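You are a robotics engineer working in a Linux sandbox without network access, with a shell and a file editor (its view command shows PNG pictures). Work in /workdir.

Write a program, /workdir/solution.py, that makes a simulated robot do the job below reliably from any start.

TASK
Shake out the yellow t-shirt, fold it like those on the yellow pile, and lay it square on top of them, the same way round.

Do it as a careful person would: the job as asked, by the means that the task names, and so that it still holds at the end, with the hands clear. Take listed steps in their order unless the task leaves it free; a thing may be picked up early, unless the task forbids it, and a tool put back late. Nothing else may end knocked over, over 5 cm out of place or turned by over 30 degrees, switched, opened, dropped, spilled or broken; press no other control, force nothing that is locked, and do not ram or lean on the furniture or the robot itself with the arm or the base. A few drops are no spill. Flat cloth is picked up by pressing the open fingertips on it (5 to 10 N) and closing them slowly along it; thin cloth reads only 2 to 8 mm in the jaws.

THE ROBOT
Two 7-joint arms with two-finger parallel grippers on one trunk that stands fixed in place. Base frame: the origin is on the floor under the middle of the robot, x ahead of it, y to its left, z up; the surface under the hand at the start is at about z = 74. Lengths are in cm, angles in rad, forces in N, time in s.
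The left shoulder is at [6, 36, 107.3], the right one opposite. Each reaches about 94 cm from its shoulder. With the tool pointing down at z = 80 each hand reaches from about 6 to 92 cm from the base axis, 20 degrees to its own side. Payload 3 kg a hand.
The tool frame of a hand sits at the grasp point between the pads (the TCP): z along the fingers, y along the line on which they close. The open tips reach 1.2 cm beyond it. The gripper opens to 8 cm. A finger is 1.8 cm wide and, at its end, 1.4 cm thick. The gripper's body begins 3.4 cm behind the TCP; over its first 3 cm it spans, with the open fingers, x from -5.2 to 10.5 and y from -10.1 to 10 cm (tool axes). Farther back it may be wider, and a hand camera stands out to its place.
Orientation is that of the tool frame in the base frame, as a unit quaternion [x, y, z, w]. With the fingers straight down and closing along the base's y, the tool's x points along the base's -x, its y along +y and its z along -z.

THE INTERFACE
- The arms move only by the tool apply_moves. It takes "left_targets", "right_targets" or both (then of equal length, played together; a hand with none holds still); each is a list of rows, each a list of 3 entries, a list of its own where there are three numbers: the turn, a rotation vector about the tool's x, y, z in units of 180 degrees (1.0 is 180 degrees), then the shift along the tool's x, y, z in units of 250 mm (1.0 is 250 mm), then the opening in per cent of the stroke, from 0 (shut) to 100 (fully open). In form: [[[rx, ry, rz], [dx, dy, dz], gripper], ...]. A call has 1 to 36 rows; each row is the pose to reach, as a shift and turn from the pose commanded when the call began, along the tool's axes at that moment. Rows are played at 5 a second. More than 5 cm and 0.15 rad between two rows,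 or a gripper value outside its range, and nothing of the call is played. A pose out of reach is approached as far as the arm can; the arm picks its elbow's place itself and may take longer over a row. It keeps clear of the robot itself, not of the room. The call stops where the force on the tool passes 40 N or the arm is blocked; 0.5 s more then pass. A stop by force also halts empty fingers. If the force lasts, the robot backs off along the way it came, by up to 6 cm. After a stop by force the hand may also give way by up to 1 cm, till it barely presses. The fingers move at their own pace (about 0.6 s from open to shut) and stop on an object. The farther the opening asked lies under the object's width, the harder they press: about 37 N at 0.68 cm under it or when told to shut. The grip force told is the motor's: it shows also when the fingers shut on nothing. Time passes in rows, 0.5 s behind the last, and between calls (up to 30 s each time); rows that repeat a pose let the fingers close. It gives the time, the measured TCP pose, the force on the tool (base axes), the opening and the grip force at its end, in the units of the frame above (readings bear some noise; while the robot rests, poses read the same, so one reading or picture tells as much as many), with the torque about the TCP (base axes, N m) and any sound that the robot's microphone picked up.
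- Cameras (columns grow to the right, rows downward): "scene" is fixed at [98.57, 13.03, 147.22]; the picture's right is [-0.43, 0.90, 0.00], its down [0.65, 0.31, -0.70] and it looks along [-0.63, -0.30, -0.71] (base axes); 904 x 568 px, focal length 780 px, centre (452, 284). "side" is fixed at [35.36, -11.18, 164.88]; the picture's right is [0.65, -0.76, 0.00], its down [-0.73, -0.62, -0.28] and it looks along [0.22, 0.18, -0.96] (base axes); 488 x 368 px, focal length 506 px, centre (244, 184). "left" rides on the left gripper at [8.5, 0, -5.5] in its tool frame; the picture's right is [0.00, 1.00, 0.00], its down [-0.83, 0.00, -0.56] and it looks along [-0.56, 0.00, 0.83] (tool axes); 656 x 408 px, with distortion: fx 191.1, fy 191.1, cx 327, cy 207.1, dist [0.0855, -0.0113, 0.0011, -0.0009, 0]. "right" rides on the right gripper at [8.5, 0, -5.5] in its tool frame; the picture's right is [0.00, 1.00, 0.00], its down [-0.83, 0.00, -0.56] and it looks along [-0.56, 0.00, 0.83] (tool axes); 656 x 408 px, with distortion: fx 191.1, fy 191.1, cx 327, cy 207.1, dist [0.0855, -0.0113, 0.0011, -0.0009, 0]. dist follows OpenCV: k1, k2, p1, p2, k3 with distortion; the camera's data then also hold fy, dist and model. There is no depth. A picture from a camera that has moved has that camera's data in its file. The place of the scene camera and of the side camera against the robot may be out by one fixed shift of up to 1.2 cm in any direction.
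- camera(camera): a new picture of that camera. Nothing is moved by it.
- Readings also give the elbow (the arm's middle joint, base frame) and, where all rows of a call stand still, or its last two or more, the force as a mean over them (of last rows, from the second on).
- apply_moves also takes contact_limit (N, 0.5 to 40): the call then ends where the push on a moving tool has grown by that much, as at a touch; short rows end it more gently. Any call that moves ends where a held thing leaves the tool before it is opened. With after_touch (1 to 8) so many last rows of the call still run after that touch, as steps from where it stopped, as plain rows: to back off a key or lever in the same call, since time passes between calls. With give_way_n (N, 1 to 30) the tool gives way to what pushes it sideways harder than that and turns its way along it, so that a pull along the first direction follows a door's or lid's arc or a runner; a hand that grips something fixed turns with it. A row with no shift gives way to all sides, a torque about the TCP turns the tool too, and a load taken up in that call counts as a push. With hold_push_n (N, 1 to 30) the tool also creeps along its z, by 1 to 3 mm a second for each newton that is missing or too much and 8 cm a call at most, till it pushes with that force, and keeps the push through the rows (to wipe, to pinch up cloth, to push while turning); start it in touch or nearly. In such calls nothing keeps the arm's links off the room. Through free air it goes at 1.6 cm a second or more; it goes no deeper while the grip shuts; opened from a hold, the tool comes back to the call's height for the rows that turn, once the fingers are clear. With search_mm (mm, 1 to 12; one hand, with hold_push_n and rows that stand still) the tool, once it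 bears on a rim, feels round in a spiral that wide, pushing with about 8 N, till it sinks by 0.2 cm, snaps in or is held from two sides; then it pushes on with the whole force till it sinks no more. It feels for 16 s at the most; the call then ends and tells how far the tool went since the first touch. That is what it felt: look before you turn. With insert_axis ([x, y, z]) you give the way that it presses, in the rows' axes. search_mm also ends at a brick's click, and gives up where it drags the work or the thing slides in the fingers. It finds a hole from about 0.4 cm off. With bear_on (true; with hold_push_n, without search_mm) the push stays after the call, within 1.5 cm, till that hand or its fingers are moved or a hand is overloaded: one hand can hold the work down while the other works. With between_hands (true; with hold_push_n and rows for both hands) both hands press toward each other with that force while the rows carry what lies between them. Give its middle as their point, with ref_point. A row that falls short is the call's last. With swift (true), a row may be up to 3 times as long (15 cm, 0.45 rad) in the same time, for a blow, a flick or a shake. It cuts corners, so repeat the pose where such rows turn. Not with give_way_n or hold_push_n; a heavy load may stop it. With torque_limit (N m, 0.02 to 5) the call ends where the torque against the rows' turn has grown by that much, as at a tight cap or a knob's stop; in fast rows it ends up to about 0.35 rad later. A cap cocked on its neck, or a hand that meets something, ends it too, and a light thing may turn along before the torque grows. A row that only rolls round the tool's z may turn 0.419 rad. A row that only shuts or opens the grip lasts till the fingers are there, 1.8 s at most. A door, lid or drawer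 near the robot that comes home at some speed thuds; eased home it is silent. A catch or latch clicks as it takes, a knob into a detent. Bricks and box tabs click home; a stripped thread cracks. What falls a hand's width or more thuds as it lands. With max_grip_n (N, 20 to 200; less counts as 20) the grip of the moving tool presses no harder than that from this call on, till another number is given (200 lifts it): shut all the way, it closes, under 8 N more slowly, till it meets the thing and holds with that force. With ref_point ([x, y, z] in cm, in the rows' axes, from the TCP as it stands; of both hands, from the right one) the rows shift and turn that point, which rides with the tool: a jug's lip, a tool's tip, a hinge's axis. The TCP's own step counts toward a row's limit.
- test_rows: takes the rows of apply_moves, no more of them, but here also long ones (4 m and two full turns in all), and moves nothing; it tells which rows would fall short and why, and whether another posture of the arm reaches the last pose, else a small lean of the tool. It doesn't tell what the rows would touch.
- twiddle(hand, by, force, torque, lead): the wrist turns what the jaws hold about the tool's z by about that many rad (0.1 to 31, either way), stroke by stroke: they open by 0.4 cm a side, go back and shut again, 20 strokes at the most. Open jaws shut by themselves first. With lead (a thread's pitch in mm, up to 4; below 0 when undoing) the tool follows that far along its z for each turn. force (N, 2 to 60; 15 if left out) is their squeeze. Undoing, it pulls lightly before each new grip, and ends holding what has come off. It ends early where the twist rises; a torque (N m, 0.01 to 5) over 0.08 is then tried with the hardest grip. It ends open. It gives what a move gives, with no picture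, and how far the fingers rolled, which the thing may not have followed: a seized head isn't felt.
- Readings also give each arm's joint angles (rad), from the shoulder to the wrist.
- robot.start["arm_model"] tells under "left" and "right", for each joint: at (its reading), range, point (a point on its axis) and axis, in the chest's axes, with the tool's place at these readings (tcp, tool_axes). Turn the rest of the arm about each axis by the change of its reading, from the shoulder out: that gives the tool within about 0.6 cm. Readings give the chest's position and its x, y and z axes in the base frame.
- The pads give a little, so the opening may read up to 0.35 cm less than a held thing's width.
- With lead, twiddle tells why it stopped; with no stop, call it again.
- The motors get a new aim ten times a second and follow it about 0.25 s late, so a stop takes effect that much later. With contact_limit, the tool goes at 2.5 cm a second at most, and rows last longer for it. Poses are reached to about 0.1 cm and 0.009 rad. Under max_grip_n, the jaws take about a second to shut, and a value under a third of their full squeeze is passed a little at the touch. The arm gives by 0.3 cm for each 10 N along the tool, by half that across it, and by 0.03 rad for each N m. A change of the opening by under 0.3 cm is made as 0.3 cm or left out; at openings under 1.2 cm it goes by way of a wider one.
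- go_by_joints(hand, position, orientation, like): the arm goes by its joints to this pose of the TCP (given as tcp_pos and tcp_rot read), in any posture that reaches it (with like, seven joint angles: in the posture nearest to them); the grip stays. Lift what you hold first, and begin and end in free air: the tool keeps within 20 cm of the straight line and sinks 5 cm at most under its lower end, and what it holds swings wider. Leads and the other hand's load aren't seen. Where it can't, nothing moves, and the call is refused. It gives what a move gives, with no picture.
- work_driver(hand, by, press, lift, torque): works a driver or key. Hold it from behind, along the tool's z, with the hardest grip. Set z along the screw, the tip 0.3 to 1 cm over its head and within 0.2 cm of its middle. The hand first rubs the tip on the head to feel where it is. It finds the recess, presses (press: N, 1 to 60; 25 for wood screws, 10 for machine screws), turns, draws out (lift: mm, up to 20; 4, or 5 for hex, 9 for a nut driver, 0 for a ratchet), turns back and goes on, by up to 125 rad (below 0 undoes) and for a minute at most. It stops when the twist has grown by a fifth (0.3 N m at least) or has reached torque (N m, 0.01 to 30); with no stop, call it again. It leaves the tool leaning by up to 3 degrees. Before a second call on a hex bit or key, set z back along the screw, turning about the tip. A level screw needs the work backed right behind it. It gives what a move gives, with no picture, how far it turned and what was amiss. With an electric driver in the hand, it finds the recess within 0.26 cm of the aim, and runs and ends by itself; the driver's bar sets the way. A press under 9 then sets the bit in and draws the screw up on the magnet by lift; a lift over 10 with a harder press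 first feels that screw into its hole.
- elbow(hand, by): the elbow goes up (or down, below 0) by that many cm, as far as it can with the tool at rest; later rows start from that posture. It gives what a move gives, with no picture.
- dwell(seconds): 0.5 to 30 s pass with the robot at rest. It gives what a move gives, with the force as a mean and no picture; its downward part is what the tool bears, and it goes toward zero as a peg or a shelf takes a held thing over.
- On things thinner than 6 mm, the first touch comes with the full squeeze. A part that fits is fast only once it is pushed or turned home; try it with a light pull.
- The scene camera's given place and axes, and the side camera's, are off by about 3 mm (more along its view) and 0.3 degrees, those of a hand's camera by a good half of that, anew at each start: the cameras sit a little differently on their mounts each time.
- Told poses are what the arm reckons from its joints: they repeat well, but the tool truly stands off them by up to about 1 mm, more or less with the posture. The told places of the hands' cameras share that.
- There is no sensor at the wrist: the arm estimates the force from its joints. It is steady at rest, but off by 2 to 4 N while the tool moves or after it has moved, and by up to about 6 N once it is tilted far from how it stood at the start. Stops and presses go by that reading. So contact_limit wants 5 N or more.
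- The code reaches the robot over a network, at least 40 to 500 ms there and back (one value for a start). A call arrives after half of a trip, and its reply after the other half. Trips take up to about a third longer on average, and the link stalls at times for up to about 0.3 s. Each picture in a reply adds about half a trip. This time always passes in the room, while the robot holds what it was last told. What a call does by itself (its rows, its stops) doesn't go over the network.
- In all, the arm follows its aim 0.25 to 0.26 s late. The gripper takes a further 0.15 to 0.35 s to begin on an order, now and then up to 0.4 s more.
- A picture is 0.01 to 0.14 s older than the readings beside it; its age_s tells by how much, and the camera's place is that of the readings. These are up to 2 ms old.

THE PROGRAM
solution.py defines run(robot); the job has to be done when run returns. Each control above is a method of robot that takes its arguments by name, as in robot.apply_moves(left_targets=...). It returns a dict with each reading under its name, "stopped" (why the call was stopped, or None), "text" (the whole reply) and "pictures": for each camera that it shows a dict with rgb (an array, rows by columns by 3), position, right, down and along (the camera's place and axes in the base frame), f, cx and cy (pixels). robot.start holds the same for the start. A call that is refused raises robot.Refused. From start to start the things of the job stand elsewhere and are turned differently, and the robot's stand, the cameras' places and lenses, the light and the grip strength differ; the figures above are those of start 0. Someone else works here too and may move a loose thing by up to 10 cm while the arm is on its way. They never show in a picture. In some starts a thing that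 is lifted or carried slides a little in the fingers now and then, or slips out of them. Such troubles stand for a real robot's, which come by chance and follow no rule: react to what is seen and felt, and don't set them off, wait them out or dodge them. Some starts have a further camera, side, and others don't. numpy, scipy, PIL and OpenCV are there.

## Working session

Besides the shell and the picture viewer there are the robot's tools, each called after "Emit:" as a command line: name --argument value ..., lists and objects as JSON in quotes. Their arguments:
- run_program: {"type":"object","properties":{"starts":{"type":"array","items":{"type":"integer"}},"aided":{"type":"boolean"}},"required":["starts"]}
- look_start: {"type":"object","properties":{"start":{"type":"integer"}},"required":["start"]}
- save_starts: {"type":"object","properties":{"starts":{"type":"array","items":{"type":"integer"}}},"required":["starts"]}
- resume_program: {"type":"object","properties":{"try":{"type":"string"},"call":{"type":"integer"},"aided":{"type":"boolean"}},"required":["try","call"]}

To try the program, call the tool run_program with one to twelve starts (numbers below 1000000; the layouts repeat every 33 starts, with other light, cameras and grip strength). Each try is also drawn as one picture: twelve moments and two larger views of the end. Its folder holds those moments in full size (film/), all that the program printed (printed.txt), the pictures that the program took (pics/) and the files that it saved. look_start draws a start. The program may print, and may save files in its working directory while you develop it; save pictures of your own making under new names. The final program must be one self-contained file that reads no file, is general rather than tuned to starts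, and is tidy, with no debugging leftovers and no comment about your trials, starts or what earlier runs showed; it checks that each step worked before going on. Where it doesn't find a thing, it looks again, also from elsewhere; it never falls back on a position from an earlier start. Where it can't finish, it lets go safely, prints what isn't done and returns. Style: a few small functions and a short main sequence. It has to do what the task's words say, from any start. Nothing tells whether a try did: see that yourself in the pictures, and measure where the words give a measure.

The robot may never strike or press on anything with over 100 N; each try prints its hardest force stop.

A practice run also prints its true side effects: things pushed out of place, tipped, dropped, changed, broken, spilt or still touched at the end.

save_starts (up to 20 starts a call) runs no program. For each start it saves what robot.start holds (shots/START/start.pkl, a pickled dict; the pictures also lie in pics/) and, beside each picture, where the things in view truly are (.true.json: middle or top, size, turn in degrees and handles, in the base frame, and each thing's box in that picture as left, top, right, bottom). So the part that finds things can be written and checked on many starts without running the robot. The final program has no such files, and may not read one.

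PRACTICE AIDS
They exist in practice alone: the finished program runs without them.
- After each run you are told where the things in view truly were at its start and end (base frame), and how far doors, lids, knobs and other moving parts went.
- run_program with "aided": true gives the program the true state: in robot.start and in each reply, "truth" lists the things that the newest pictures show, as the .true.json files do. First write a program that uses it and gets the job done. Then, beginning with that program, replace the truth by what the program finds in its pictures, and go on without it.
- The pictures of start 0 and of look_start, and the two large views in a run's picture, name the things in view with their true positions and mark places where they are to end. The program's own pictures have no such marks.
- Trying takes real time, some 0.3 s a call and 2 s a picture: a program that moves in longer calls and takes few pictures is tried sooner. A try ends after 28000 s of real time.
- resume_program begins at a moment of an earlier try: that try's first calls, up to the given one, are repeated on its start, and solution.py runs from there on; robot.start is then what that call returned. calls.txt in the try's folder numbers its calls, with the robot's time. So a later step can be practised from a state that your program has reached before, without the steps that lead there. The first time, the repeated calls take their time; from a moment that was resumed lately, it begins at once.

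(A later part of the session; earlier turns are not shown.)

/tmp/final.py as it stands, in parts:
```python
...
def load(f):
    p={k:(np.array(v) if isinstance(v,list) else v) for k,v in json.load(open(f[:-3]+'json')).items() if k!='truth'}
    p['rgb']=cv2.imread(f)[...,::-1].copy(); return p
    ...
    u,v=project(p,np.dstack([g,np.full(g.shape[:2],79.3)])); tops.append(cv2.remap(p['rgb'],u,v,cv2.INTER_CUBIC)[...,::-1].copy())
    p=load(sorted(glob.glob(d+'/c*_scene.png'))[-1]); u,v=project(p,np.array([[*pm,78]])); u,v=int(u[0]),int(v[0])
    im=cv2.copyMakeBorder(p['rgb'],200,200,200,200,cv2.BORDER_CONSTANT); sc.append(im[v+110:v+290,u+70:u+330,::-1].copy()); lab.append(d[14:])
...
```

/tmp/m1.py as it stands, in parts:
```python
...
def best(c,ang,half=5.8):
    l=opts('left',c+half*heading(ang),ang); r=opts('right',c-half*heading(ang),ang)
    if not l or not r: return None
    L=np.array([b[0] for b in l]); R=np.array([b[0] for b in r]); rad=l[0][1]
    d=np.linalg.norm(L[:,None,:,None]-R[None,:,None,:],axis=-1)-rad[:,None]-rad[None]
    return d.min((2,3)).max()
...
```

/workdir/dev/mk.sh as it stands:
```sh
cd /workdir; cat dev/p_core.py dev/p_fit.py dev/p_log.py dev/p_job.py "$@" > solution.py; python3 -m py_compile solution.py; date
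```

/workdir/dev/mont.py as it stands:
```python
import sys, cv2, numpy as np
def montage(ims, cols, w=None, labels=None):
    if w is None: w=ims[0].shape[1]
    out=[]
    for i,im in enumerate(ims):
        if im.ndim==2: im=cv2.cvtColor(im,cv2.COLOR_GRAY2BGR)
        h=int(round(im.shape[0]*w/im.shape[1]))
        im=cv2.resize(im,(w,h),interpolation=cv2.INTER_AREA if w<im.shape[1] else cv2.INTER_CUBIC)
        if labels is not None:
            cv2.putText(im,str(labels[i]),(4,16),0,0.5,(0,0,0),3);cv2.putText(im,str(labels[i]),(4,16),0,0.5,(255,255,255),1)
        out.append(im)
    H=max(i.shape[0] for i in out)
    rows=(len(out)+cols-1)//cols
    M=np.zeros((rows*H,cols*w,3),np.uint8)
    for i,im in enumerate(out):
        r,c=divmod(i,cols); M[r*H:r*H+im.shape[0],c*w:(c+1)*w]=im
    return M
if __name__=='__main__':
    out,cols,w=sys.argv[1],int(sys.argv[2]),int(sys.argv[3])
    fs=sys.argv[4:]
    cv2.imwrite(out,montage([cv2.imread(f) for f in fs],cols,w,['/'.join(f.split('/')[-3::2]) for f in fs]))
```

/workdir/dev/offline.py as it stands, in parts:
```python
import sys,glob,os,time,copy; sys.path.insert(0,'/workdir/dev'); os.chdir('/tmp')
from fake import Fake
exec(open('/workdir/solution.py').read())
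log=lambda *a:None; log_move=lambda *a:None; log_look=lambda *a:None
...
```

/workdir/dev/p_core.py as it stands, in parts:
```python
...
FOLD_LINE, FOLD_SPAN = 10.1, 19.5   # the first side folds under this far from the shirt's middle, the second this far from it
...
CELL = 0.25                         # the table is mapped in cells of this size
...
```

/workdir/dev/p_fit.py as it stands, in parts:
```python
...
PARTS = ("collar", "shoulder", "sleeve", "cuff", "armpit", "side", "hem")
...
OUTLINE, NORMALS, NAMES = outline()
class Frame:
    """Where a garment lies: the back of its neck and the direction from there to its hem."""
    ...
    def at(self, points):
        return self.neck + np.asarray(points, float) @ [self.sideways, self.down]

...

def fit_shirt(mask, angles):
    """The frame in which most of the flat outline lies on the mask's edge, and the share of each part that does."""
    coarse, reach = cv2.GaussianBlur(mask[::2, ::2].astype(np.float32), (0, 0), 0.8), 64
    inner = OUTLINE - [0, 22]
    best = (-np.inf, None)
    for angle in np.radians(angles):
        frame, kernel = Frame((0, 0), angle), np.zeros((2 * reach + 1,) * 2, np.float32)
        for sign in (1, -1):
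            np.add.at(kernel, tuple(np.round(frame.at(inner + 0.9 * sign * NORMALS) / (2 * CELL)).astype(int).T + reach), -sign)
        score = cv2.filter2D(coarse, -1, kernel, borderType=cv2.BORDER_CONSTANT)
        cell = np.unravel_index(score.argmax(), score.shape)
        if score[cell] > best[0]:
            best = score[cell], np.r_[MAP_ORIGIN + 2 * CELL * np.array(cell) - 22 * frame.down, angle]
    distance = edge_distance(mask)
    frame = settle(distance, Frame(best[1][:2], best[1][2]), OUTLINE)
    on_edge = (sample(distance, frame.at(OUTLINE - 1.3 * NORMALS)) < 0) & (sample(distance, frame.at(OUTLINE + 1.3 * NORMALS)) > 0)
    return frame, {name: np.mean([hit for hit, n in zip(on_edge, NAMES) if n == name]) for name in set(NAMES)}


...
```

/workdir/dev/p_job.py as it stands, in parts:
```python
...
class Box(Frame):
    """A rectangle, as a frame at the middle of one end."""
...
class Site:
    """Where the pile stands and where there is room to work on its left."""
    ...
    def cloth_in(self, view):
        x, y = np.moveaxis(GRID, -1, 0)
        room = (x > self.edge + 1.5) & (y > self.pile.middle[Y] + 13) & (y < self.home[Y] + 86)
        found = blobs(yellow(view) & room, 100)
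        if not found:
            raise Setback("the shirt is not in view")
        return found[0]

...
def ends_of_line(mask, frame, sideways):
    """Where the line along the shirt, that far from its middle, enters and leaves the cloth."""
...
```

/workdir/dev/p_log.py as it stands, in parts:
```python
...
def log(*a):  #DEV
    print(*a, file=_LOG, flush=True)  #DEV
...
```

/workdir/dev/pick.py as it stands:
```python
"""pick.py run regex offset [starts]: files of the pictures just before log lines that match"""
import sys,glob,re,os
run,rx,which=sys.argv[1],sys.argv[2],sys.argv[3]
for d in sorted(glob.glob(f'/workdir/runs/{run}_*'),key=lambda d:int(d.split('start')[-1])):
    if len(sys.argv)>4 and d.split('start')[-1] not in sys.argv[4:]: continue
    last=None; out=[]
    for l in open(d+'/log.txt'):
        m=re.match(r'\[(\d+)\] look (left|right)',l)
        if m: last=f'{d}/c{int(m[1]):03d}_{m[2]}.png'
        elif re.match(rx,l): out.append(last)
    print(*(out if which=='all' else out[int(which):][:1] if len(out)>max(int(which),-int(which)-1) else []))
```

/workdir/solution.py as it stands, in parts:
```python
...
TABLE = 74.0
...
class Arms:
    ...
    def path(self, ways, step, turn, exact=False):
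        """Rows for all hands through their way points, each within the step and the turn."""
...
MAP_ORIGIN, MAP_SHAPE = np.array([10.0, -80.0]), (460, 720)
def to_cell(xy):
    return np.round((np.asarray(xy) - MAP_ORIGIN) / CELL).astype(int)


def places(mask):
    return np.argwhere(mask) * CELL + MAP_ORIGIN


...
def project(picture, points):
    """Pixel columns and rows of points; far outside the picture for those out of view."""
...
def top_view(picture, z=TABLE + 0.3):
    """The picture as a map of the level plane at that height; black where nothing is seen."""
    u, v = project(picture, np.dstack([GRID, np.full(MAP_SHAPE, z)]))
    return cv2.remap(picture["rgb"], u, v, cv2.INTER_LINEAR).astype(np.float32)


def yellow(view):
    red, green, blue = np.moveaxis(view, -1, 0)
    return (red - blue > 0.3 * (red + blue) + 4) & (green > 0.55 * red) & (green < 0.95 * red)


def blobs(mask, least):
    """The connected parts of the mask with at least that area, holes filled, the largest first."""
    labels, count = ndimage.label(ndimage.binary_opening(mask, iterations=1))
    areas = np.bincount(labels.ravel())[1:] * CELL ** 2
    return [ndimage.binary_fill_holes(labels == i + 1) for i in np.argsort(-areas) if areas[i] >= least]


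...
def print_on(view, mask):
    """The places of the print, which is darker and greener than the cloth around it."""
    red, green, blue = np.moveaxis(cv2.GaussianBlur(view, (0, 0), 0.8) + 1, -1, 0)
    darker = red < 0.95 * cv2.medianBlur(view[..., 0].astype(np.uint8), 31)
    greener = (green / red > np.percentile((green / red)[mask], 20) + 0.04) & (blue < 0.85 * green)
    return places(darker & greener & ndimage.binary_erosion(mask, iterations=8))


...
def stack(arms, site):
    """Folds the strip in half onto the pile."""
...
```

View /workdir/viz/f_top.png

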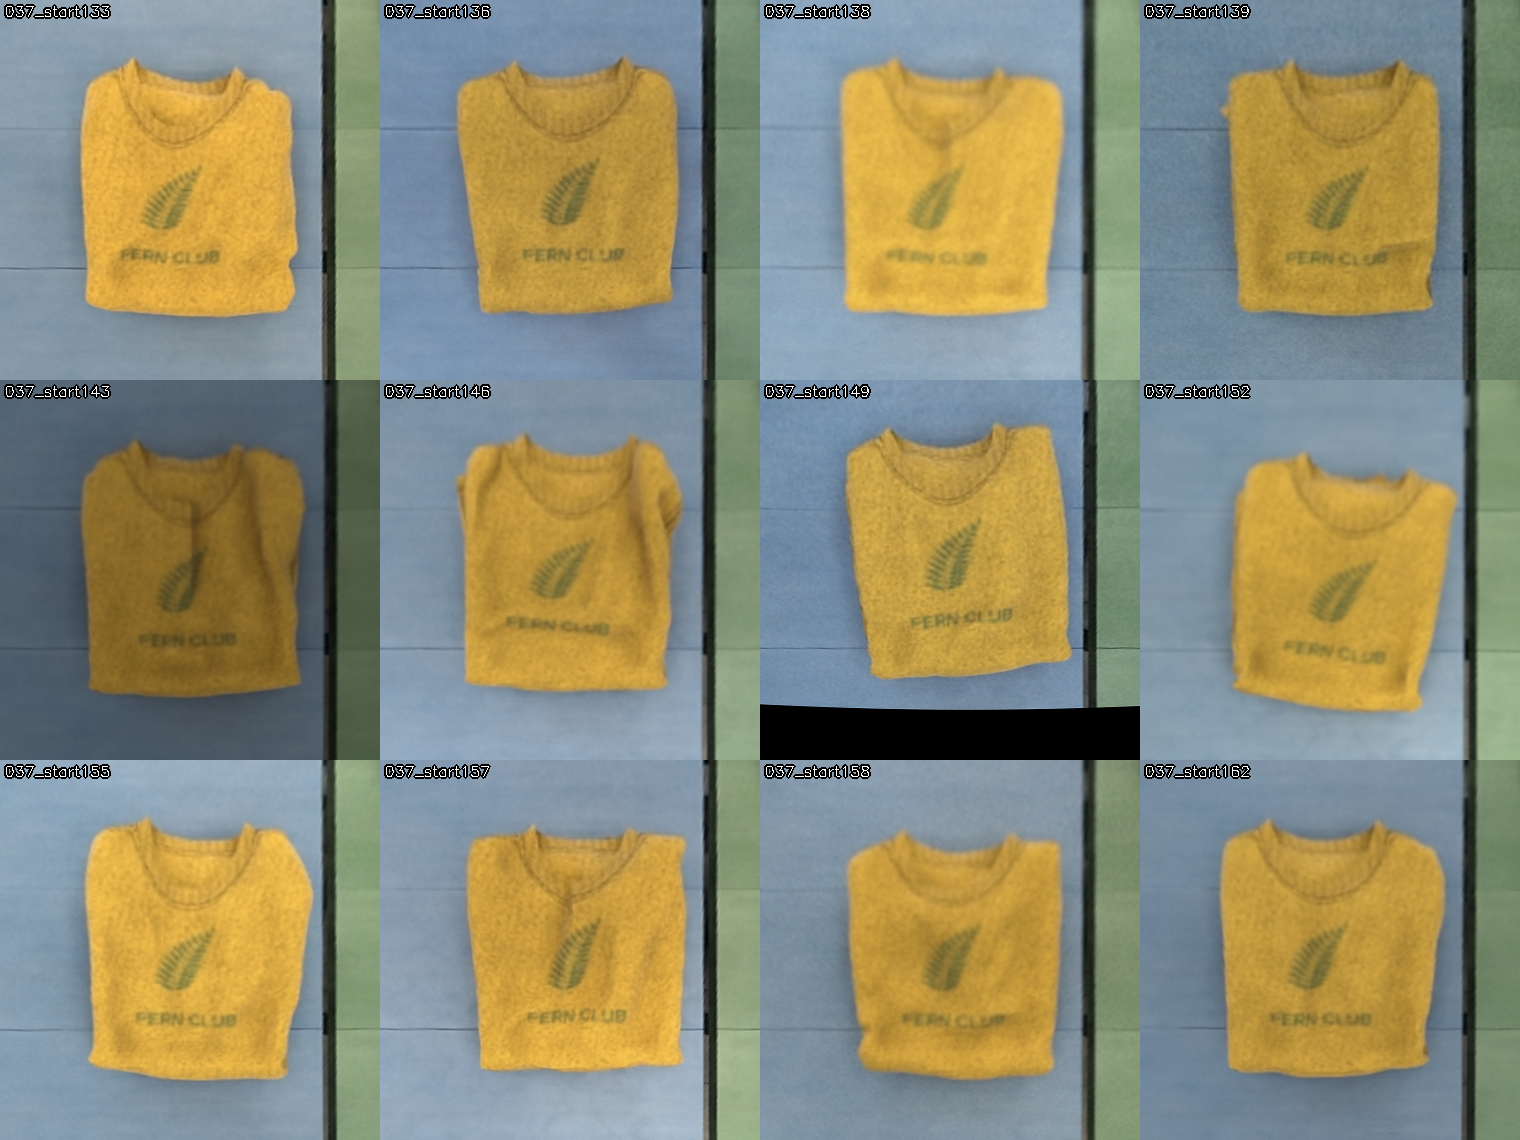

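View /workdir/viz/f_sc.png

```text
The path /workdir/viz/f_sc.png does not exist. Please provide a valid path.
```

```bash
cd /workdir; sed -i 's/u,v=int(u\[0\]),int(v\[0\])/u,v=int(np.clip(u[0],0,p["rgb"].shape[1])),int(np.clip(v[0],0,p["rgb"].shape[0]))/' /tmp/final.py; python3 /tmp/final.py 037
```

```text
(no output)
```

View /workdir/viz/f_sc.png

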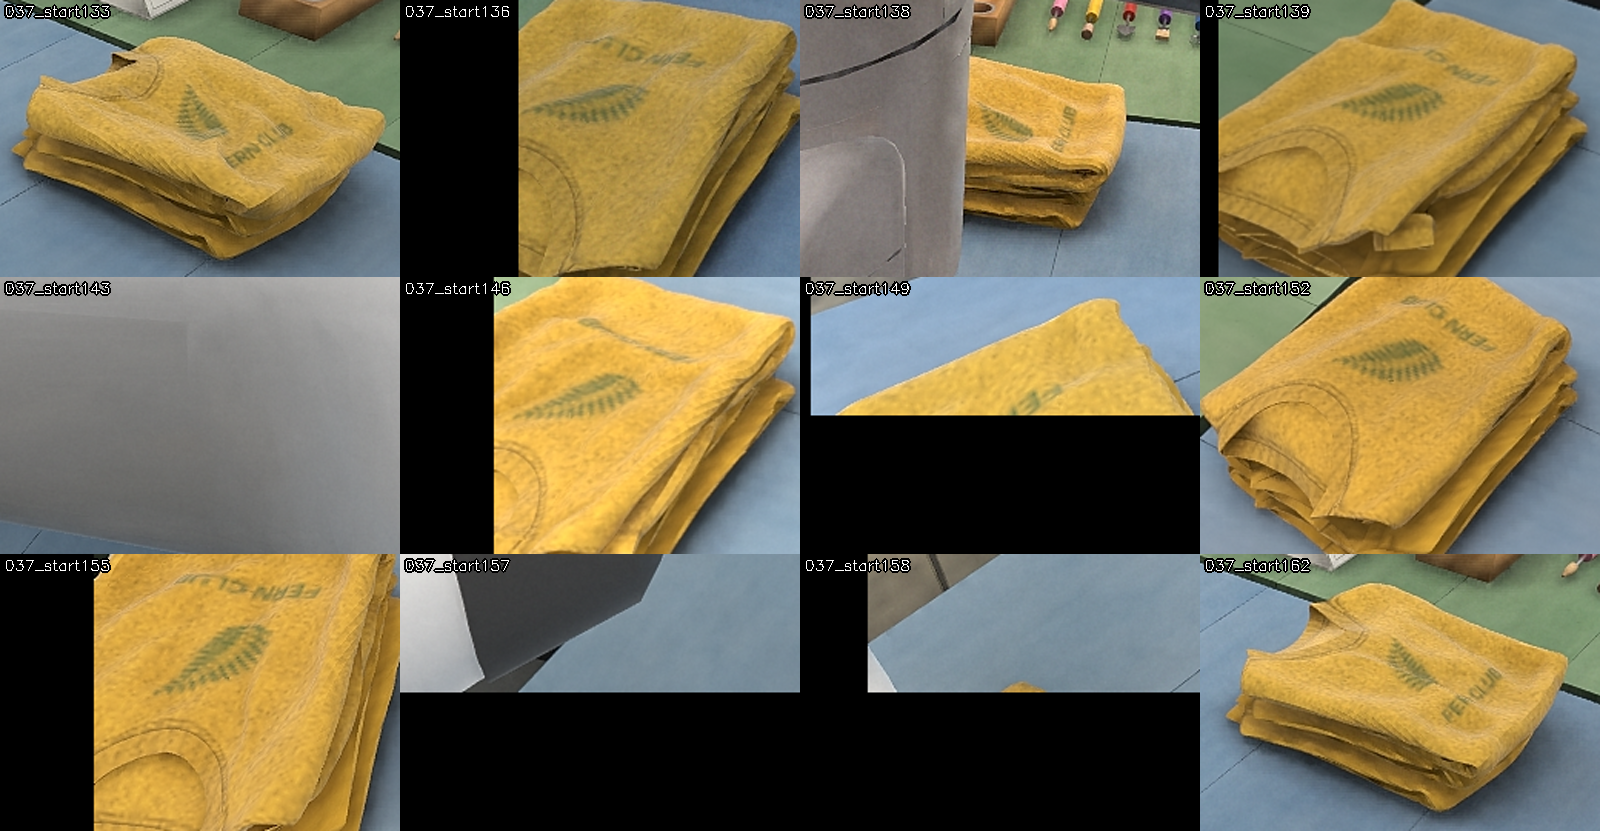

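```bash
cd /workdir; python3 - <<'E'
import json,glob,numpy as np
for d in sorted(glob.glob('runs/032_*')):
    f=sorted(glob.glob(d+'/c*_right.json'))[-1]; t=json.load(open(f))['truth']
    l=[x for x in open(d+'/log.txt') if x.startswith('stack')]
    if t and l: print(d[5:],{k:v for k,v in t.items() if k not in('own_corners','name','box')},l[-1][5:50])
print(open(glob.glob('shots/1/pics/*scene.true.json')[0]).read()[:2500])
E
```

```text
032_start38 {'centre': [44.4, -28.5, 79.3], 'corners': [[33.6, -37.8, 79.5], [55.8, -38.5, 79.4], [56.1, -19.3, 80.9], [33.6, -19.1, 80.7]], 'top_z': 81.9, 'lies_open': 0.27, 'neck': [56.7, -29.2, 78.7]}  [-0.6, -0.9] [1.1, 1.6] [21.0, 25.0] bulge 0
032_start46 {'centre': [54.7, -28.5, 79.4], 'corners': [[43.6, -19.7, 80.5], [43.6, -37.5, 79.5], [66.0, -37.6, 80.8], [65.4, -17.2, 78.1]], 'top_z': 81.9, 'lies_open': 0.27, 'neck': [66.6, -29.0, 78.4]}  [-0.8, -0.8] [0.6, 1.1] [21.8, 24.5] bulge 0
032_start49 {'centre': [49.3, -18.2, 79.7], 'corners': [[39.1, -8.6, 81.0], [39.7, -27.8, 80.5], [60.9, -26.4, 79.0], [60.6, -8.1, 80.3]], 'top_z': 82.3, 'lies_open': 0.26, 'neck': [61.8, -18.4, 78.3]}  [-0.8, -0.5] [-0.4, 1.7] [20.9, 24.9] bulge 
032_start53 {'centre': [49.3, -48.6, 79.5], 'corners': [[38.0, -57.6, 80.0], [60.5, -58.7, 80.2], [60.9, -38.1, 79.5], [38.9, -38.0, 79.4]], 'top_z': 82.2, 'lies_open': 0.28, 'neck': [62.0, -49.0, 78.3]}  [-0.5, -1.3] [1.0, 1.2] [22.0, 25.4] bulge 0
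032_start59 {'centre': [59.2, -38.4, 79.8], 'corners': [[48.9, -28.6, 80.0], [49.4, -47.4, 79.4], [70.3, -48.5, 79.9], [69.7, -27.4, 78.7]], 'top_z': 82.1, 'lies_open': 0.26, 'neck': [72.0, -37.5, 78.3]}  [-0.1, -0.7] [0.4, 1.2] [20.9, 24.8] bulge 1
032_start60 {'centre': [58.6, -39.3, 79.5], 'corners': [[47.3, -47.2, 80.2], [68.0, -51.1, 80.8], [70.5, -30.7, 79.9], [49.0, -28.8, 79.6]], 'top_z': 81.6, 'lies_open': 0.27, 'neck': [70.3, -41.4, 78.7]}  [0.3, -1.4] [1.9, 0.8] [22.1, 25.0] bulge 0.
032_start69 {'centre': [60.1, -49.2, 79.6], 'corners': [[49.3, -39.9, 79.8], [50.1, -58.6, 80.5], [71.7, -58.7, 80.2], [71.2, -39.1, 79.2]], 'top_z': 82.1, 'lies_open': 0.26, 'neck': [71.9, -48.7, 78.3]}  [0.2, -1.5] [0.4, 0.7] [20.7, 25.1] bulge 0.
032_start70 {'centre': [49.5, -18.1, 79.5], 'corners': [[38.9, -8.6, 80.8], [38.4, -27.5, 79.8], [61.3, -28.3, 79.6], [61.2, -8.6, 79.5]], 'top_z': 82.0, 'lies_open': 0.28, 'neck': [61.9, -18.7, 78.3]}  [-1.3, -1.1] [-0.1, 1.6] [21.5, 25.3] bulge 
032_start73 {'centre': [45.4, -14.1, 79.4], 'corners': [[34.1, -5.3, 80.2], [35.7, -24.2, 79.2], [54.6, -24.5, 80.0], [55.7, -2.4, 78.1]], 'top_z': 81.8, 'lies_open': 0.29, 'neck': [57.1, -15.3, 78.6]}  [-1.2, -1.5] [2.5, 0.6] [24.1, 24.9] bulge 0
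032_start81 {'centre': [59.2, -39.1, 79.6], 'corners': [[48.2, -29.3, 80.1], [49.3, -49.0, 79.4], [71.1, -47.3, 79.1], [70.5, -29.0, 79.5]], 'top_z': 82.2, 'lies_open': 0.27, 'neck': [70.5, -37.9, 78.3]}  [-0.4, -0.5] [1.2, 1.3] [22.1, 24.9] bulge 0
032_start91 {'centre': [65.3, -43.3, 79.6], 'corners': [[54.1, -33.7, 80.6], [55.0, -53.2, 80.0], [77.0, -52.8, 78.7], [76.8, -32.6, 78.9]], 'top_z': 82.3, 'lies_open': 0.27, 'neck': [77.3, -42.7, 78.3]}  [-0.4, -1.0] [-0.2, 1.2] [20.6, 24.9] bulge 
{"time_s": 0.0, "things": [{"name": "yellow t-shirt", "centre": [67.5, 12.6, 77.0], "corners": [[55.7, 18.9, 75.5], [69.7, 2.2, 75.3], [79.3, 12.5, 74.6], [64.5, 22.1, 74.9]], "top_z": 82.8, "own_corners": [[59.4, 12.2, 74.2], [67.3, 9.5, 74.5], [68.9, 4.0, 74.1], [59.5, 19.4, 74.1]], "lies_open": 0.18, "neck": [77.6, 13.2, 74.9], "box": [232, 349, 407, 536]}, {"name": "folded yellow t-shirt", "centre": [56.0, -33.3, 77.1], "size": [21.5, 24.4, 2.1], "yaw": -89.0, "tilt": 0, "foot_top_z": [76.1, 78.1], "box": [466, 211, 654, 308]}, {"name": "folded yellow t-shirt", "centre": [56.8, -32.8, 75.0], "size": [21.5, 24.4, 2.1], "yaw": -91.0, "tilt": 0, "foot_top_z": [73.8, 76.2], "box": [460, 272, 643, 323]}]}
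```

View /workdir/runs/037_start162/film.png

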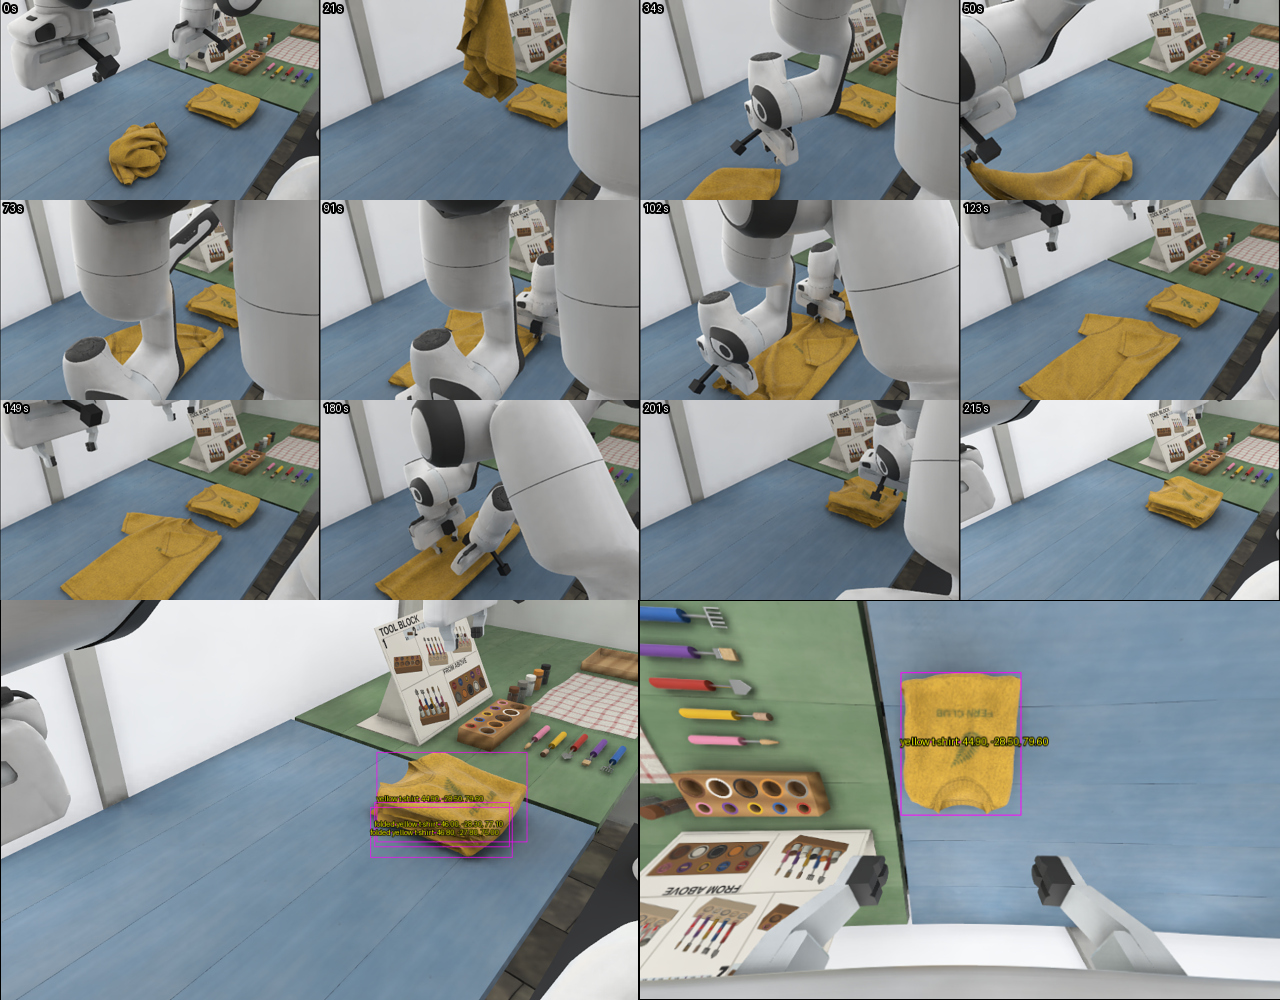

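```bash
cd /workdir; cat > /tmp/t31.py <<'E'
import sys,glob,os,re,json,ast; sys.path.insert(0,'/workdir/dev'); os.chdir('/tmp')
from mont import montage
exec(open('/workdir/solution.py').read())
def load(d,n):
    f=glob.glob(f'{d}/c{n:03d}_*.json')[0]; p={k:(np.array(v) if isinstance(v,list) else v) for k,v in json.load(open(f)).items() if k!='truth'}
    p['rgb']=cv2.imread(f[:-4]+'png')[...,::-1].copy(); return p
def creases(view,mask):
    red,green,blue=np.moveaxis(cv2.GaussianBlur(view,(0,0),0.8)+1,-1,0)
    inside=ndimage.binary_erosion(mask,iterations=7)
    pr=np.zeros(MAP_SHAPE,bool); pr[tuple(to_cell(print_on(view,mask)).T)]=True
    ok=inside&~ndimage.binary_dilation(pr,iterations=3)
    lum=np.log(red+green); g=lambda s:cv2.GaussianBlur(np.float32(lum*ok),(0,0),s)/(cv2.GaussianBlur(np.float32(ok),(0,0),s)+1e-6)
    return (g(1.5)-g(7))*ok,ok
R=[]
for d in sorted(glob.glob('/workdir/runs/03[1257]_*')):
    L=open(d+'/log.txt').read().split('\n'); last=None
    for l in L:
        m=re.match(r'\[(\d+)\] look right',l)
        if m: last=int(m[1])
        if l.startswith('site'): h=ast.literal_eval(l[l.rindex('['):])[2]
        if l.startswith('pile') or l.startswith('site'):
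            pm=np.array(ast.literal_eval(l[5:l.index(']')+1])); pa=float(l[l.index(']')+2:].split()[0])
        if l.startswith('stack'):
            p=load(d,last); v=top_view(p,TABLE+h+1.5); mask=min(blobs(yellow(v),200),key=lambda b:np.linalg.norm(places(b).mean(0)-pm))
            c,ok=creases(v,mask); s=100*np.sqrt((c[ok]**2).mean()); q=100*np.percentile(abs(c[ok]),98)
            g=np.stack(np.meshgrid(np.arange(15,-15,-0.15),np.arange(15,-15,-0.15),indexing='ij'),-1)+pm
            u,w=project(p,np.dstack([g,np.full(g.shape[:2],79.3)])); im=cv2.remap(p['rgb'],u,w,cv2.INTER_CUBIC)[...,::-1].copy()
            R.append((s,f"{d[15:17]}_{d[23:]} {s:.1f} {q:.0f}",im))
R.sort(key=lambda r:r[0]); cv2.imwrite('/workdir/viz/crease.png',montage([r[2] for r in R],8,labels=[r[1] for r in R]))
E
python3 /tmp/t31.py
```

```text
(no output)
```

View /workdir/viz/crease.png

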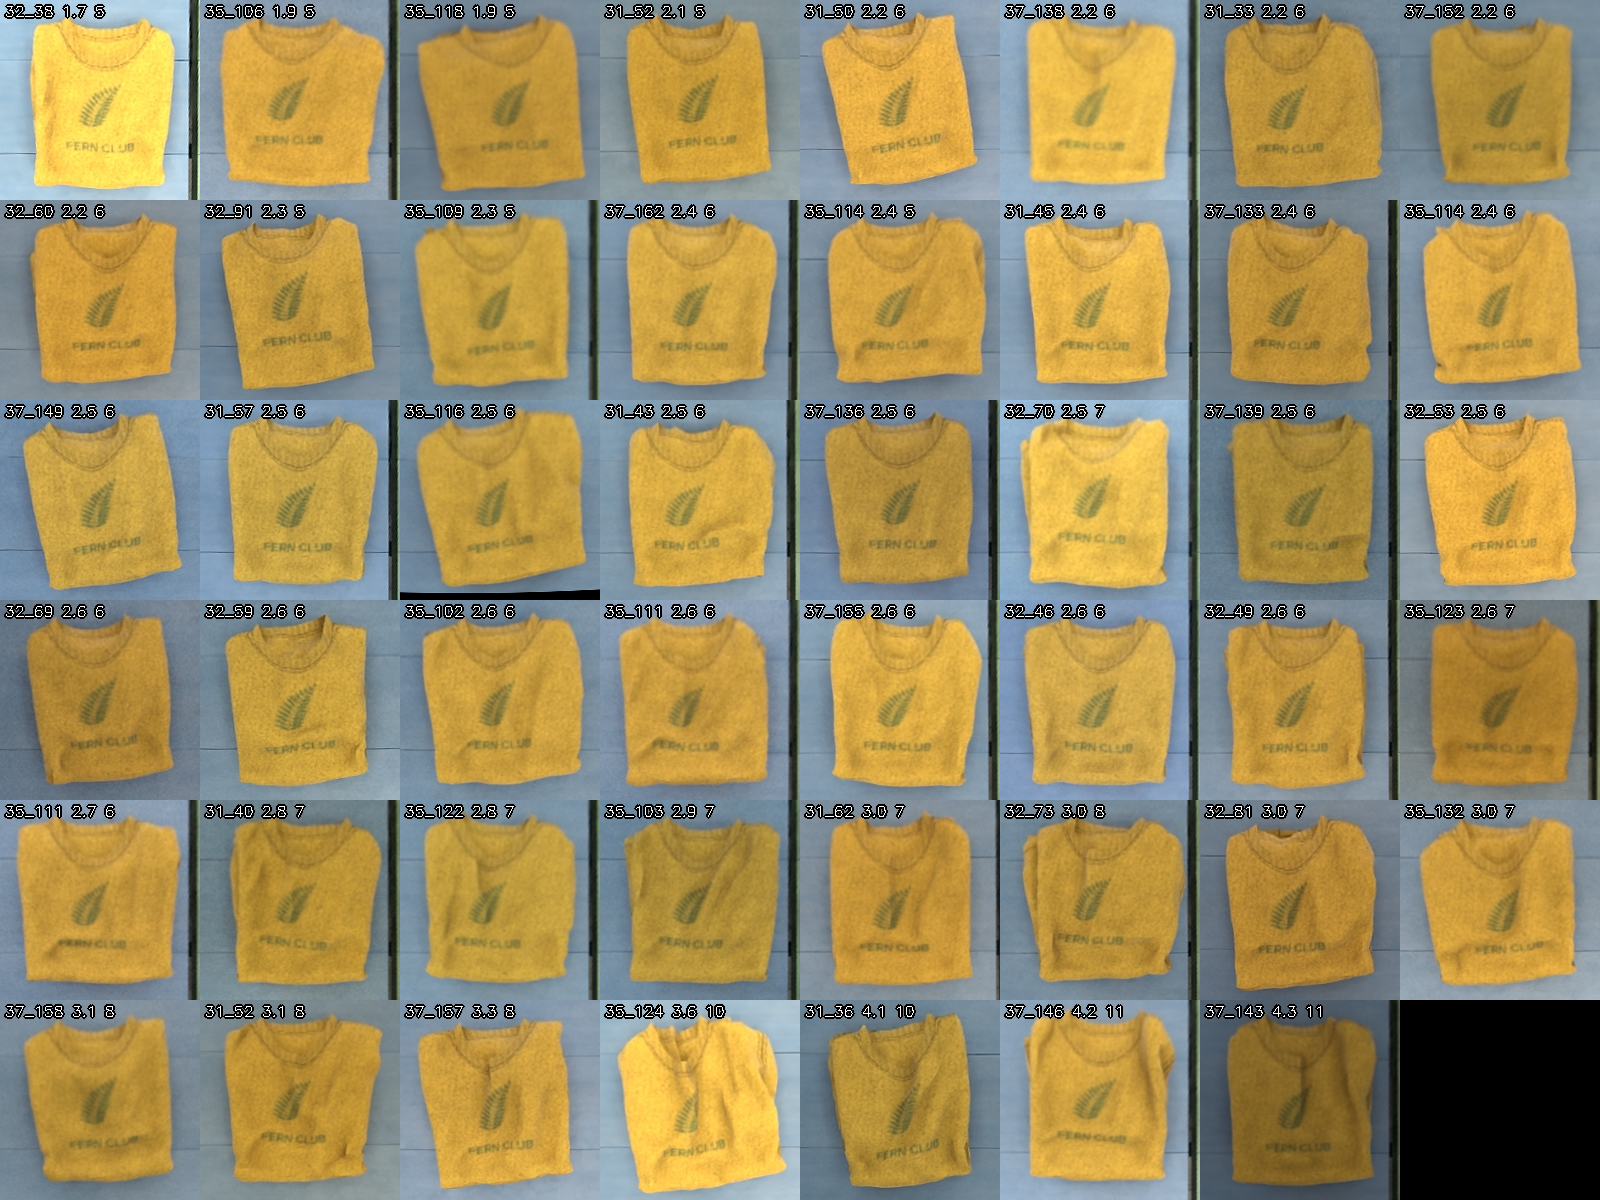

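```bash
cd /workdir; cat > /tmp/t32.py <<'E'
exec(open('/tmp/t31.py').read().split('R=[]')[0])
R=[]
for d in sorted(glob.glob('/workdir/runs/03[1257]_*')):
    L=open(d+'/log.txt').read().split('\n'); last=None
    for l in L:
        m=re.match(r'\[(\d+)\] look right',l)
        if m: last=int(m[1])
        if l.startswith('pile') or l.startswith('site'):
            pm=np.array(ast.literal_eval(l[5:l.index(']')+1]))
        if l.startswith('site'): h=ast.literal_eval(l[l.rindex('['):])[2]
        if l.startswith('stack') or l.startswith('site'):
            p=load(d,last); v=top_view(p,TABLE+h+1.5*l.startswith('stack')); mask=min(blobs(yellow(v),200),key=lambda b:np.linalg.norm(places(b).mean(0)-pm))
            c,ok=creases(v,mask); s=100*np.sqrt((c[ok]**2).mean())
            if l.startswith('site'): s0=s
            else: R.append((s,s0,d[14:]))
for r in sorted(R): print(f'{r[0]:.2f} {r[1]:.2f} {r[0]/r[1]:.2f} {r[2]}')
E
python3 /tmp/t32.py; F=$(python3 dev/pick.py 037 '^SETBACK the shirt.s far' all); echo $F; C=58,8 BOX=32,40,0.2 python3 dev/tv.py viz/a.png 4 $F
```

```text
1.72 1.73 0.99 032_start38
1.87 2.78 0.67 035_start106
1.92 2.56 0.75 035_start118
2.15 2.79 0.77 031_start52
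2.18 2.89 0.75 031_start50
2.21 2.62 0.84 037_start138
2.21 2.90 0.76 031_start33
2.24 2.69 0.83 037_start152
2.24 2.78 0.81 032_start60
2.25 2.81 0.80 032_start91
2.26 2.54 0.89 035_start109
2.37 2.68 0.89 037_start162
2.39 2.60 0.92 035_start114
2.39 2.73 0.88 031_start45
2.41 2.71 0.89 037_start133
2.45 2.60 0.94 035_start114
2.46 2.83 0.87 037_start149
2.46 2.87 0.86 031_start57
2.48 2.70 0.92 035_start116
2.48 2.75 0.90 031_start43
2.50 2.94 0.85 037_start136
2.51 2.73 0.92 032_start70
2.53 2.84 0.89 037_start139
2.54 2.66 0.95 032_start53
2.55 2.71 0.94 032_start69
2.57 2.81 0.92 032_start59
2.58 2.84 0.91 035_start102
2.60 2.58 1.01 035_start111
2.62 2.71 0.96 037_start155
2.62 2.78 0.94 032_start46
2.62 2.89 0.91 032_start49
2.64 2.79 0.94 035_start123
2.72 2.58 1.05 035_start111
2.78 2.92 0.95 031_start40
2.82 2.58 1.09 035_start122
2.86 2.87 1.00 035_start103
2.96 2.63 1.12 031_start62
2.99 2.84 1.05 032_start73
3.01 2.94 1.02 032_start81
3.02 2.75 1.10 035_start132
3.06 2.56 1.20 037_start158
3.09 2.79 1.11 031_start52
3.25 2.77 1.18 037_start157
3.57 2.71 1.31 035_start124
4.09 2.81 1.45 031_start36
4.21 2.73 1.54 037_start146
4.35 2.91 1.49 037_start143
/workdir/runs/037_start133/c047_right.png /workdir/runs/037_start133/c084_right.png /workdir/runs/037_start146/c047_right.png /workdir/runs/037_start158/c142_right.png
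```

View /workdir/viz/a.png

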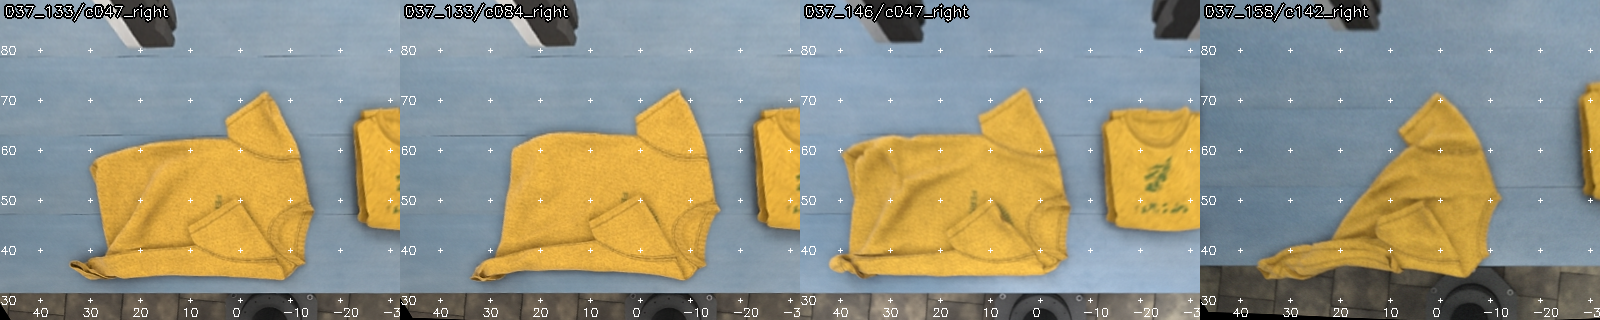

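```bash
cd /workdir; python3 - <<'E'
p='/workdir/dev/p_fit.py'; s=open(p).read(); open('/workdir/dev/p_fit_037.py','w').write(s)
def rep(a,b):
    global s
    assert s.count(a)==1,a
    s=s.replace(a,b)
rep('''def fit_shirt(mask, angles):
    """The frame in which most of the flat outline lies on the mask's edge, and the share of each part that does."""
''','''def fit_shirt(mask, angles, open_to=np.inf):
    """The frame that puts the flat outline, up to that far sideways, on the mask's edge, and each part's share on it."""
''')
rep('''    inner = OUTLINE - [0, 22]
''','''    points, normals = (each[OUTLINE[:, 0] < open_to] for each in (OUTLINE, NORMALS))
''')
rep('''            np.add.at(kernel, tuple(np.round(frame.at(inner + 0.9 * sign * NORMALS) / (2 * CELL)).astype(int).T + reach), -sign)
''','''            offsets = frame.at(points - [0, 22] + 0.9 * sign * normals)
            np.add.at(kernel, tuple(np.round(offsets / (2 * CELL)).astype(int).T + reach), -sign)
''')
rep("Frame(best[1][:2], best[1][2]), OUTLINE)","Frame(best[1][:2], best[1][2]), points)")
open(p,'w').write(s)
E
sh dev/mk.sh; cat > /tmp/t33.py <<'E'
exec(open('/tmp/t31.py').read().split('R=[]')[0])
import pickle
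from multiprocessing import Pool
jobs=[]
for d in sorted(glob.glob('/workdir/runs/03[1257]_*')):
    L=open(d+'/log.txt').read().split('\n'); last=None
    for i,l in enumerate(L):
        m=re.match(r'\[(\d+)\] look right',l)
        if m: last=int(m[1])
        if l.startswith('site'): pm=np.array(ast.literal_eval(l[5:l.index(']')+1])); edge=ast.literal_eval(l[l.rindex('['):])[3]
        if l.startswith('fit') and not l.endswith(']'): jobs.append((d,last,pm,edge,L[i+1][:50]))
def work(j):
    d,n,pm,edge,nxt=j
    s=Site.__new__(Site); s.pile=Box(pm,np.pi,20,22); s.home=pm; s.edge=edge
    views=[top_view(load(d,k),TABLE+0.3) for k in (n-1,n)]; mask=s.cloth_in(views[0])&s.cloth_in(views[1])
    out=[]
    for o in (np.inf,10):
        fr,fits=fit_shirt(mask,range(72,112,4),o)
        try: t,b=ends_of_line(mask,fr,-FOLD_LINE); ln=b[1]-t[1]; sp=fr.at([t,b])
        except Setback: ln=0; sp=np.zeros((2,2))
        out.append((fr.neck,fr.angle,[round(fits[p,-1],1) for p in PARTS],round(ln,1),sp))
    return d,n,nxt,out
with Pool(6) as P: R=P.map(work,jobs)
pickle.dump(R,open('/tmp/t33.pkl','wb'))
for d,n,nxt,(a,b) in R:
    dv=abs(a[4]-b[4]).max()
    if dv>0.5 or a[2][2]<0.6 or b[2][2]<0.6 or not a[3]: print(d[14:],n,f'{dv:.1f}',*[f"{np.round(x[0],1)} {np.degrees(x[1]):.0f} {' '.join(map(str,x[2]))} L{x[3]} |" for x in (a,b)],nxt[:32])
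print(len(R))
E
nproc; time python3 /tmp/t33.py
```

```text
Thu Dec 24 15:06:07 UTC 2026
2
031_start33 47 1.1 [ 45.1 -18. ] 88 1.0 1.0 1.0 0.9 0.8 0.7 0.0 L42.1 | [ 44.3 -17.1] 85 1.0 1.0 1.0 1.0 0.8 0.6 0.0 L43.0 | line [-9.7, 1.6] [-9.7, 43.5] Tr
031_start37 174 0.0 [54.3  2.9] 95 0.9 0.9 0.2 0.0 0.0 0.0 0.0 L0 | [41.7  3.2] 78 1.0 1.0 1.0 0.8 0.7 0.0 0.0 L0 | SETBACK the shirt does not lie o
031_start40 81 0.0 [41.8  5.2] 91 1.0 1.0 1.0 0.9 1.0 0.0 0.0 L0 | [41.8  5.2] 91 1.0 1.0 1.0 0.9 1.0 0.0 0.0 L0 | SETBACK the shirt does not lie o
032_start83 195 0.1 [ 54.8 -15.9] 76 0.6 0.8 0.2 0.4 0.3 0.7 0.4 L43.6 | [ 54.8 -15.9] 76 0.6 0.8 0.2 0.4 0.3 0.7 0.4 L43.7 | SETBACK the shirt's far sleeve d
035_start106 534 0.0 [43.3  6.3] 96 0.4 0.9 1.0 0.7 0.7 0.0 0.0 L0 | [43.3  6.3] 96 0.4 0.9 1.0 0.7 0.7 0.0 0.0 L0 | SETBACK the shirt does not lie o
035_start122 330 0.0 [45.2 -5.4] 92 1.0 1.0 1.0 0.9 0.8 0.2 0.0 L0 | [45.2 -5.4] 93 1.0 1.0 1.0 0.9 0.8 0.2 0.0 L0 | SETBACK the shirt does not lie o
035_start123 47 0.0 [43.  -4.1] 83 1.0 1.0 1.0 0.9 0.8 0.3 0.0 L0 | [43.  -4.2] 83 1.0 1.0 1.0 0.9 0.8 0.3 0.0 L0 | SETBACK the shirt does not lie o
037_start133 47 0.0 [ 46.7 -19. ] 96 0.0 0.0 0.0 0.9 0.8 0.9 0.9 L41.0 | [ 46.7 -19. ] 96 0.0 0.0 0.0 0.9 0.8 0.9 0.9 L41.0 | SETBACK the shirt's far sleeve d
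037_start133 84 61.6 [ 54.8 -13.6] 92 0.8 0.8 0.2 0.0 0.0 0.0 0.0 L0 | [ 42.3 -12.6] 76 1.0 1.0 1.0 0.9 0.8 0.0 0.0 L37.5 | SETBACK the shirt's far sleeve d
037_start146 47 0.0 [45.9 -8.7] 92 0.0 0.0 0.3 0.9 0.8 0.9 0.9 L41.7 | [45.9 -8.7] 92 0.0 0.0 0.3 0.9 0.8 0.9 0.9 L41.7 | SETBACK the shirt's far sleeve d
037_start158 142 0.0 [ 56.1 -10.2] 91 0.1 0.0 0.0 0.0 0.0 0.0 0.0 L0 | [ 43.6 -11.3] 89 0.0 0.9 1.0 0.9 0.8 0.0 0.0 L0 | SETBACK the shirt's far sleeve d
143
real	0m17.905s
user	0m31.909s
sys	0m2.967s
```

```bash
cd /workdir; grep -B5 "^SETBACK stopped" runs/037_start146/log.txt | sed 's/ q\[[^]]*\]//g' | cut -c1-260; F=$(python3 dev/pick.py 037 '^tail' all 146); echo $F | wc -w; C=55,28 BOX=22,42,0.25 python3 dev/tv.py viz/a.png 4 $F
```

```text
tail [42.9, 17.7] [0.1, -1.0] length 54.3
[94] t=214.5 w=1800 n=4 g19 swift r:[42.8, 17.7, 83.9] y1.63 L0.00,0.00 F[-0.3, -0.1, 0.0] o4.38 
[95] t=215.7 w=1807 n=3 g20 r:[42.9, 17.6, 75.7] y1.63 L0.00,0.00 F[-0.4, -0.1, 1.2] o4.38 
[96] t=224.4 w=1845 n=11 g21 hold_push_n r:[42.9, 17.7, 75.4] y1.63 L-0.00,0.00 F[-1.3, -0.4, 7.0] o0.7 
[97] t=228.7 w=1872 n=29 g19 l:[80.4, 44.8, 110.4] y-0.10 L0.01,0.00 F[-1.6, -1.6, -1.4] o0.38 MISS 52.8 r:[80.3, -9.2, 110.8] y1.85 L0.17,0.05 F[0.1, -0.6, 0.1] o0.0 MISS 53.0 STOP stopped in row 18 (right hand): the held thing left the tool; the commanded po
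SETBACK stopped in row 18 (right hand): the held thing left the tool; the commanded pose is now the measured one
--
[121] t=276.6 w=2067 n=6 g38 swift r:[42.2, -48.1, 112.2] y0.00 L0.00,0.00 F[0.3, -0.3, -0.2] o7.98 
[122] t=278.7 w=2068 n=4 g53 swift l:[61.0, 48.9, 83.8] y-1.36 L0.00,0.00 F[-0.2, 0.2, -1.7] o4.48 
[123] t=280.5 w=2076 n=3 g62 l:[61.0, 48.9, 75.9] y-1.36 L0.00,0.00 F[0.2, -0.9, 4.7] o4.38 
[124] t=288.7 w=2122 n=11 g64 hold_push_n l:[61.1, 48.9, 75.7] y-1.37 L-0.01,0.00 F[-3.6, -0.9, 7.5] o0.7 
[125] t=289.9 w=2129 n=18 g36 r:[42.2, -48.1, 112.1] y0.00 L-0.00,-0.00 F[-0.3, -0.3, 0.0] o7.98 l:[60.9, 49.0, 89.2] y-1.37 L-0.00,-0.00 F[-0.4, -2.0, -1.2] o0.0 MISS 64.5 STOP stopped in row 4 (left hand): the held thing left the tool; the commanded pose is 
SETBACK stopped in row 4 (left hand): the held thing left the tool; the commanded pose is now the measured one
--
tail [52.8, 19.7] [0.2, -1.0] length 52.1
[165] t=377.1 w=2631 n=5 g17 swift r:[52.8, 19.7, 84.4] y1.81 L0.00,0.00 F[-0.1, -0.2, 1.1] o4.34 
[166] t=379.0 w=2640 n=3 g18 r:[52.9, 19.7, 76.1] y1.81 L0.00,0.00 F[-1.5, 0.1, 0.7] o4.34 
[167] t=387.6 w=2679 n=11 g19 hold_push_n r:[52.9, 19.7, 75.5] y1.81 L0.00,0.00 F[1.8, 0.9, 5.9] o0.77 
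[168] t=391.6 w=2703 n=29 g17 l:[80.5, 43.7, 112.4] y0.40 L0.03,0.00 F[-1.1, -2.2, -2.2] o0.53 MISS 54.2 r:[80.4, -8.2, 112.5] y1.75 L0.21,0.07 F[-0.9, 0.3, 1.0] o0.0 MISS 54.2 STOP stopped in row 16 (right hand): the held thing left the tool; the commanded po
SETBACK stopped in row 16 (right hand): the held thing left the tool; the commanded pose is now the measured one
13
```

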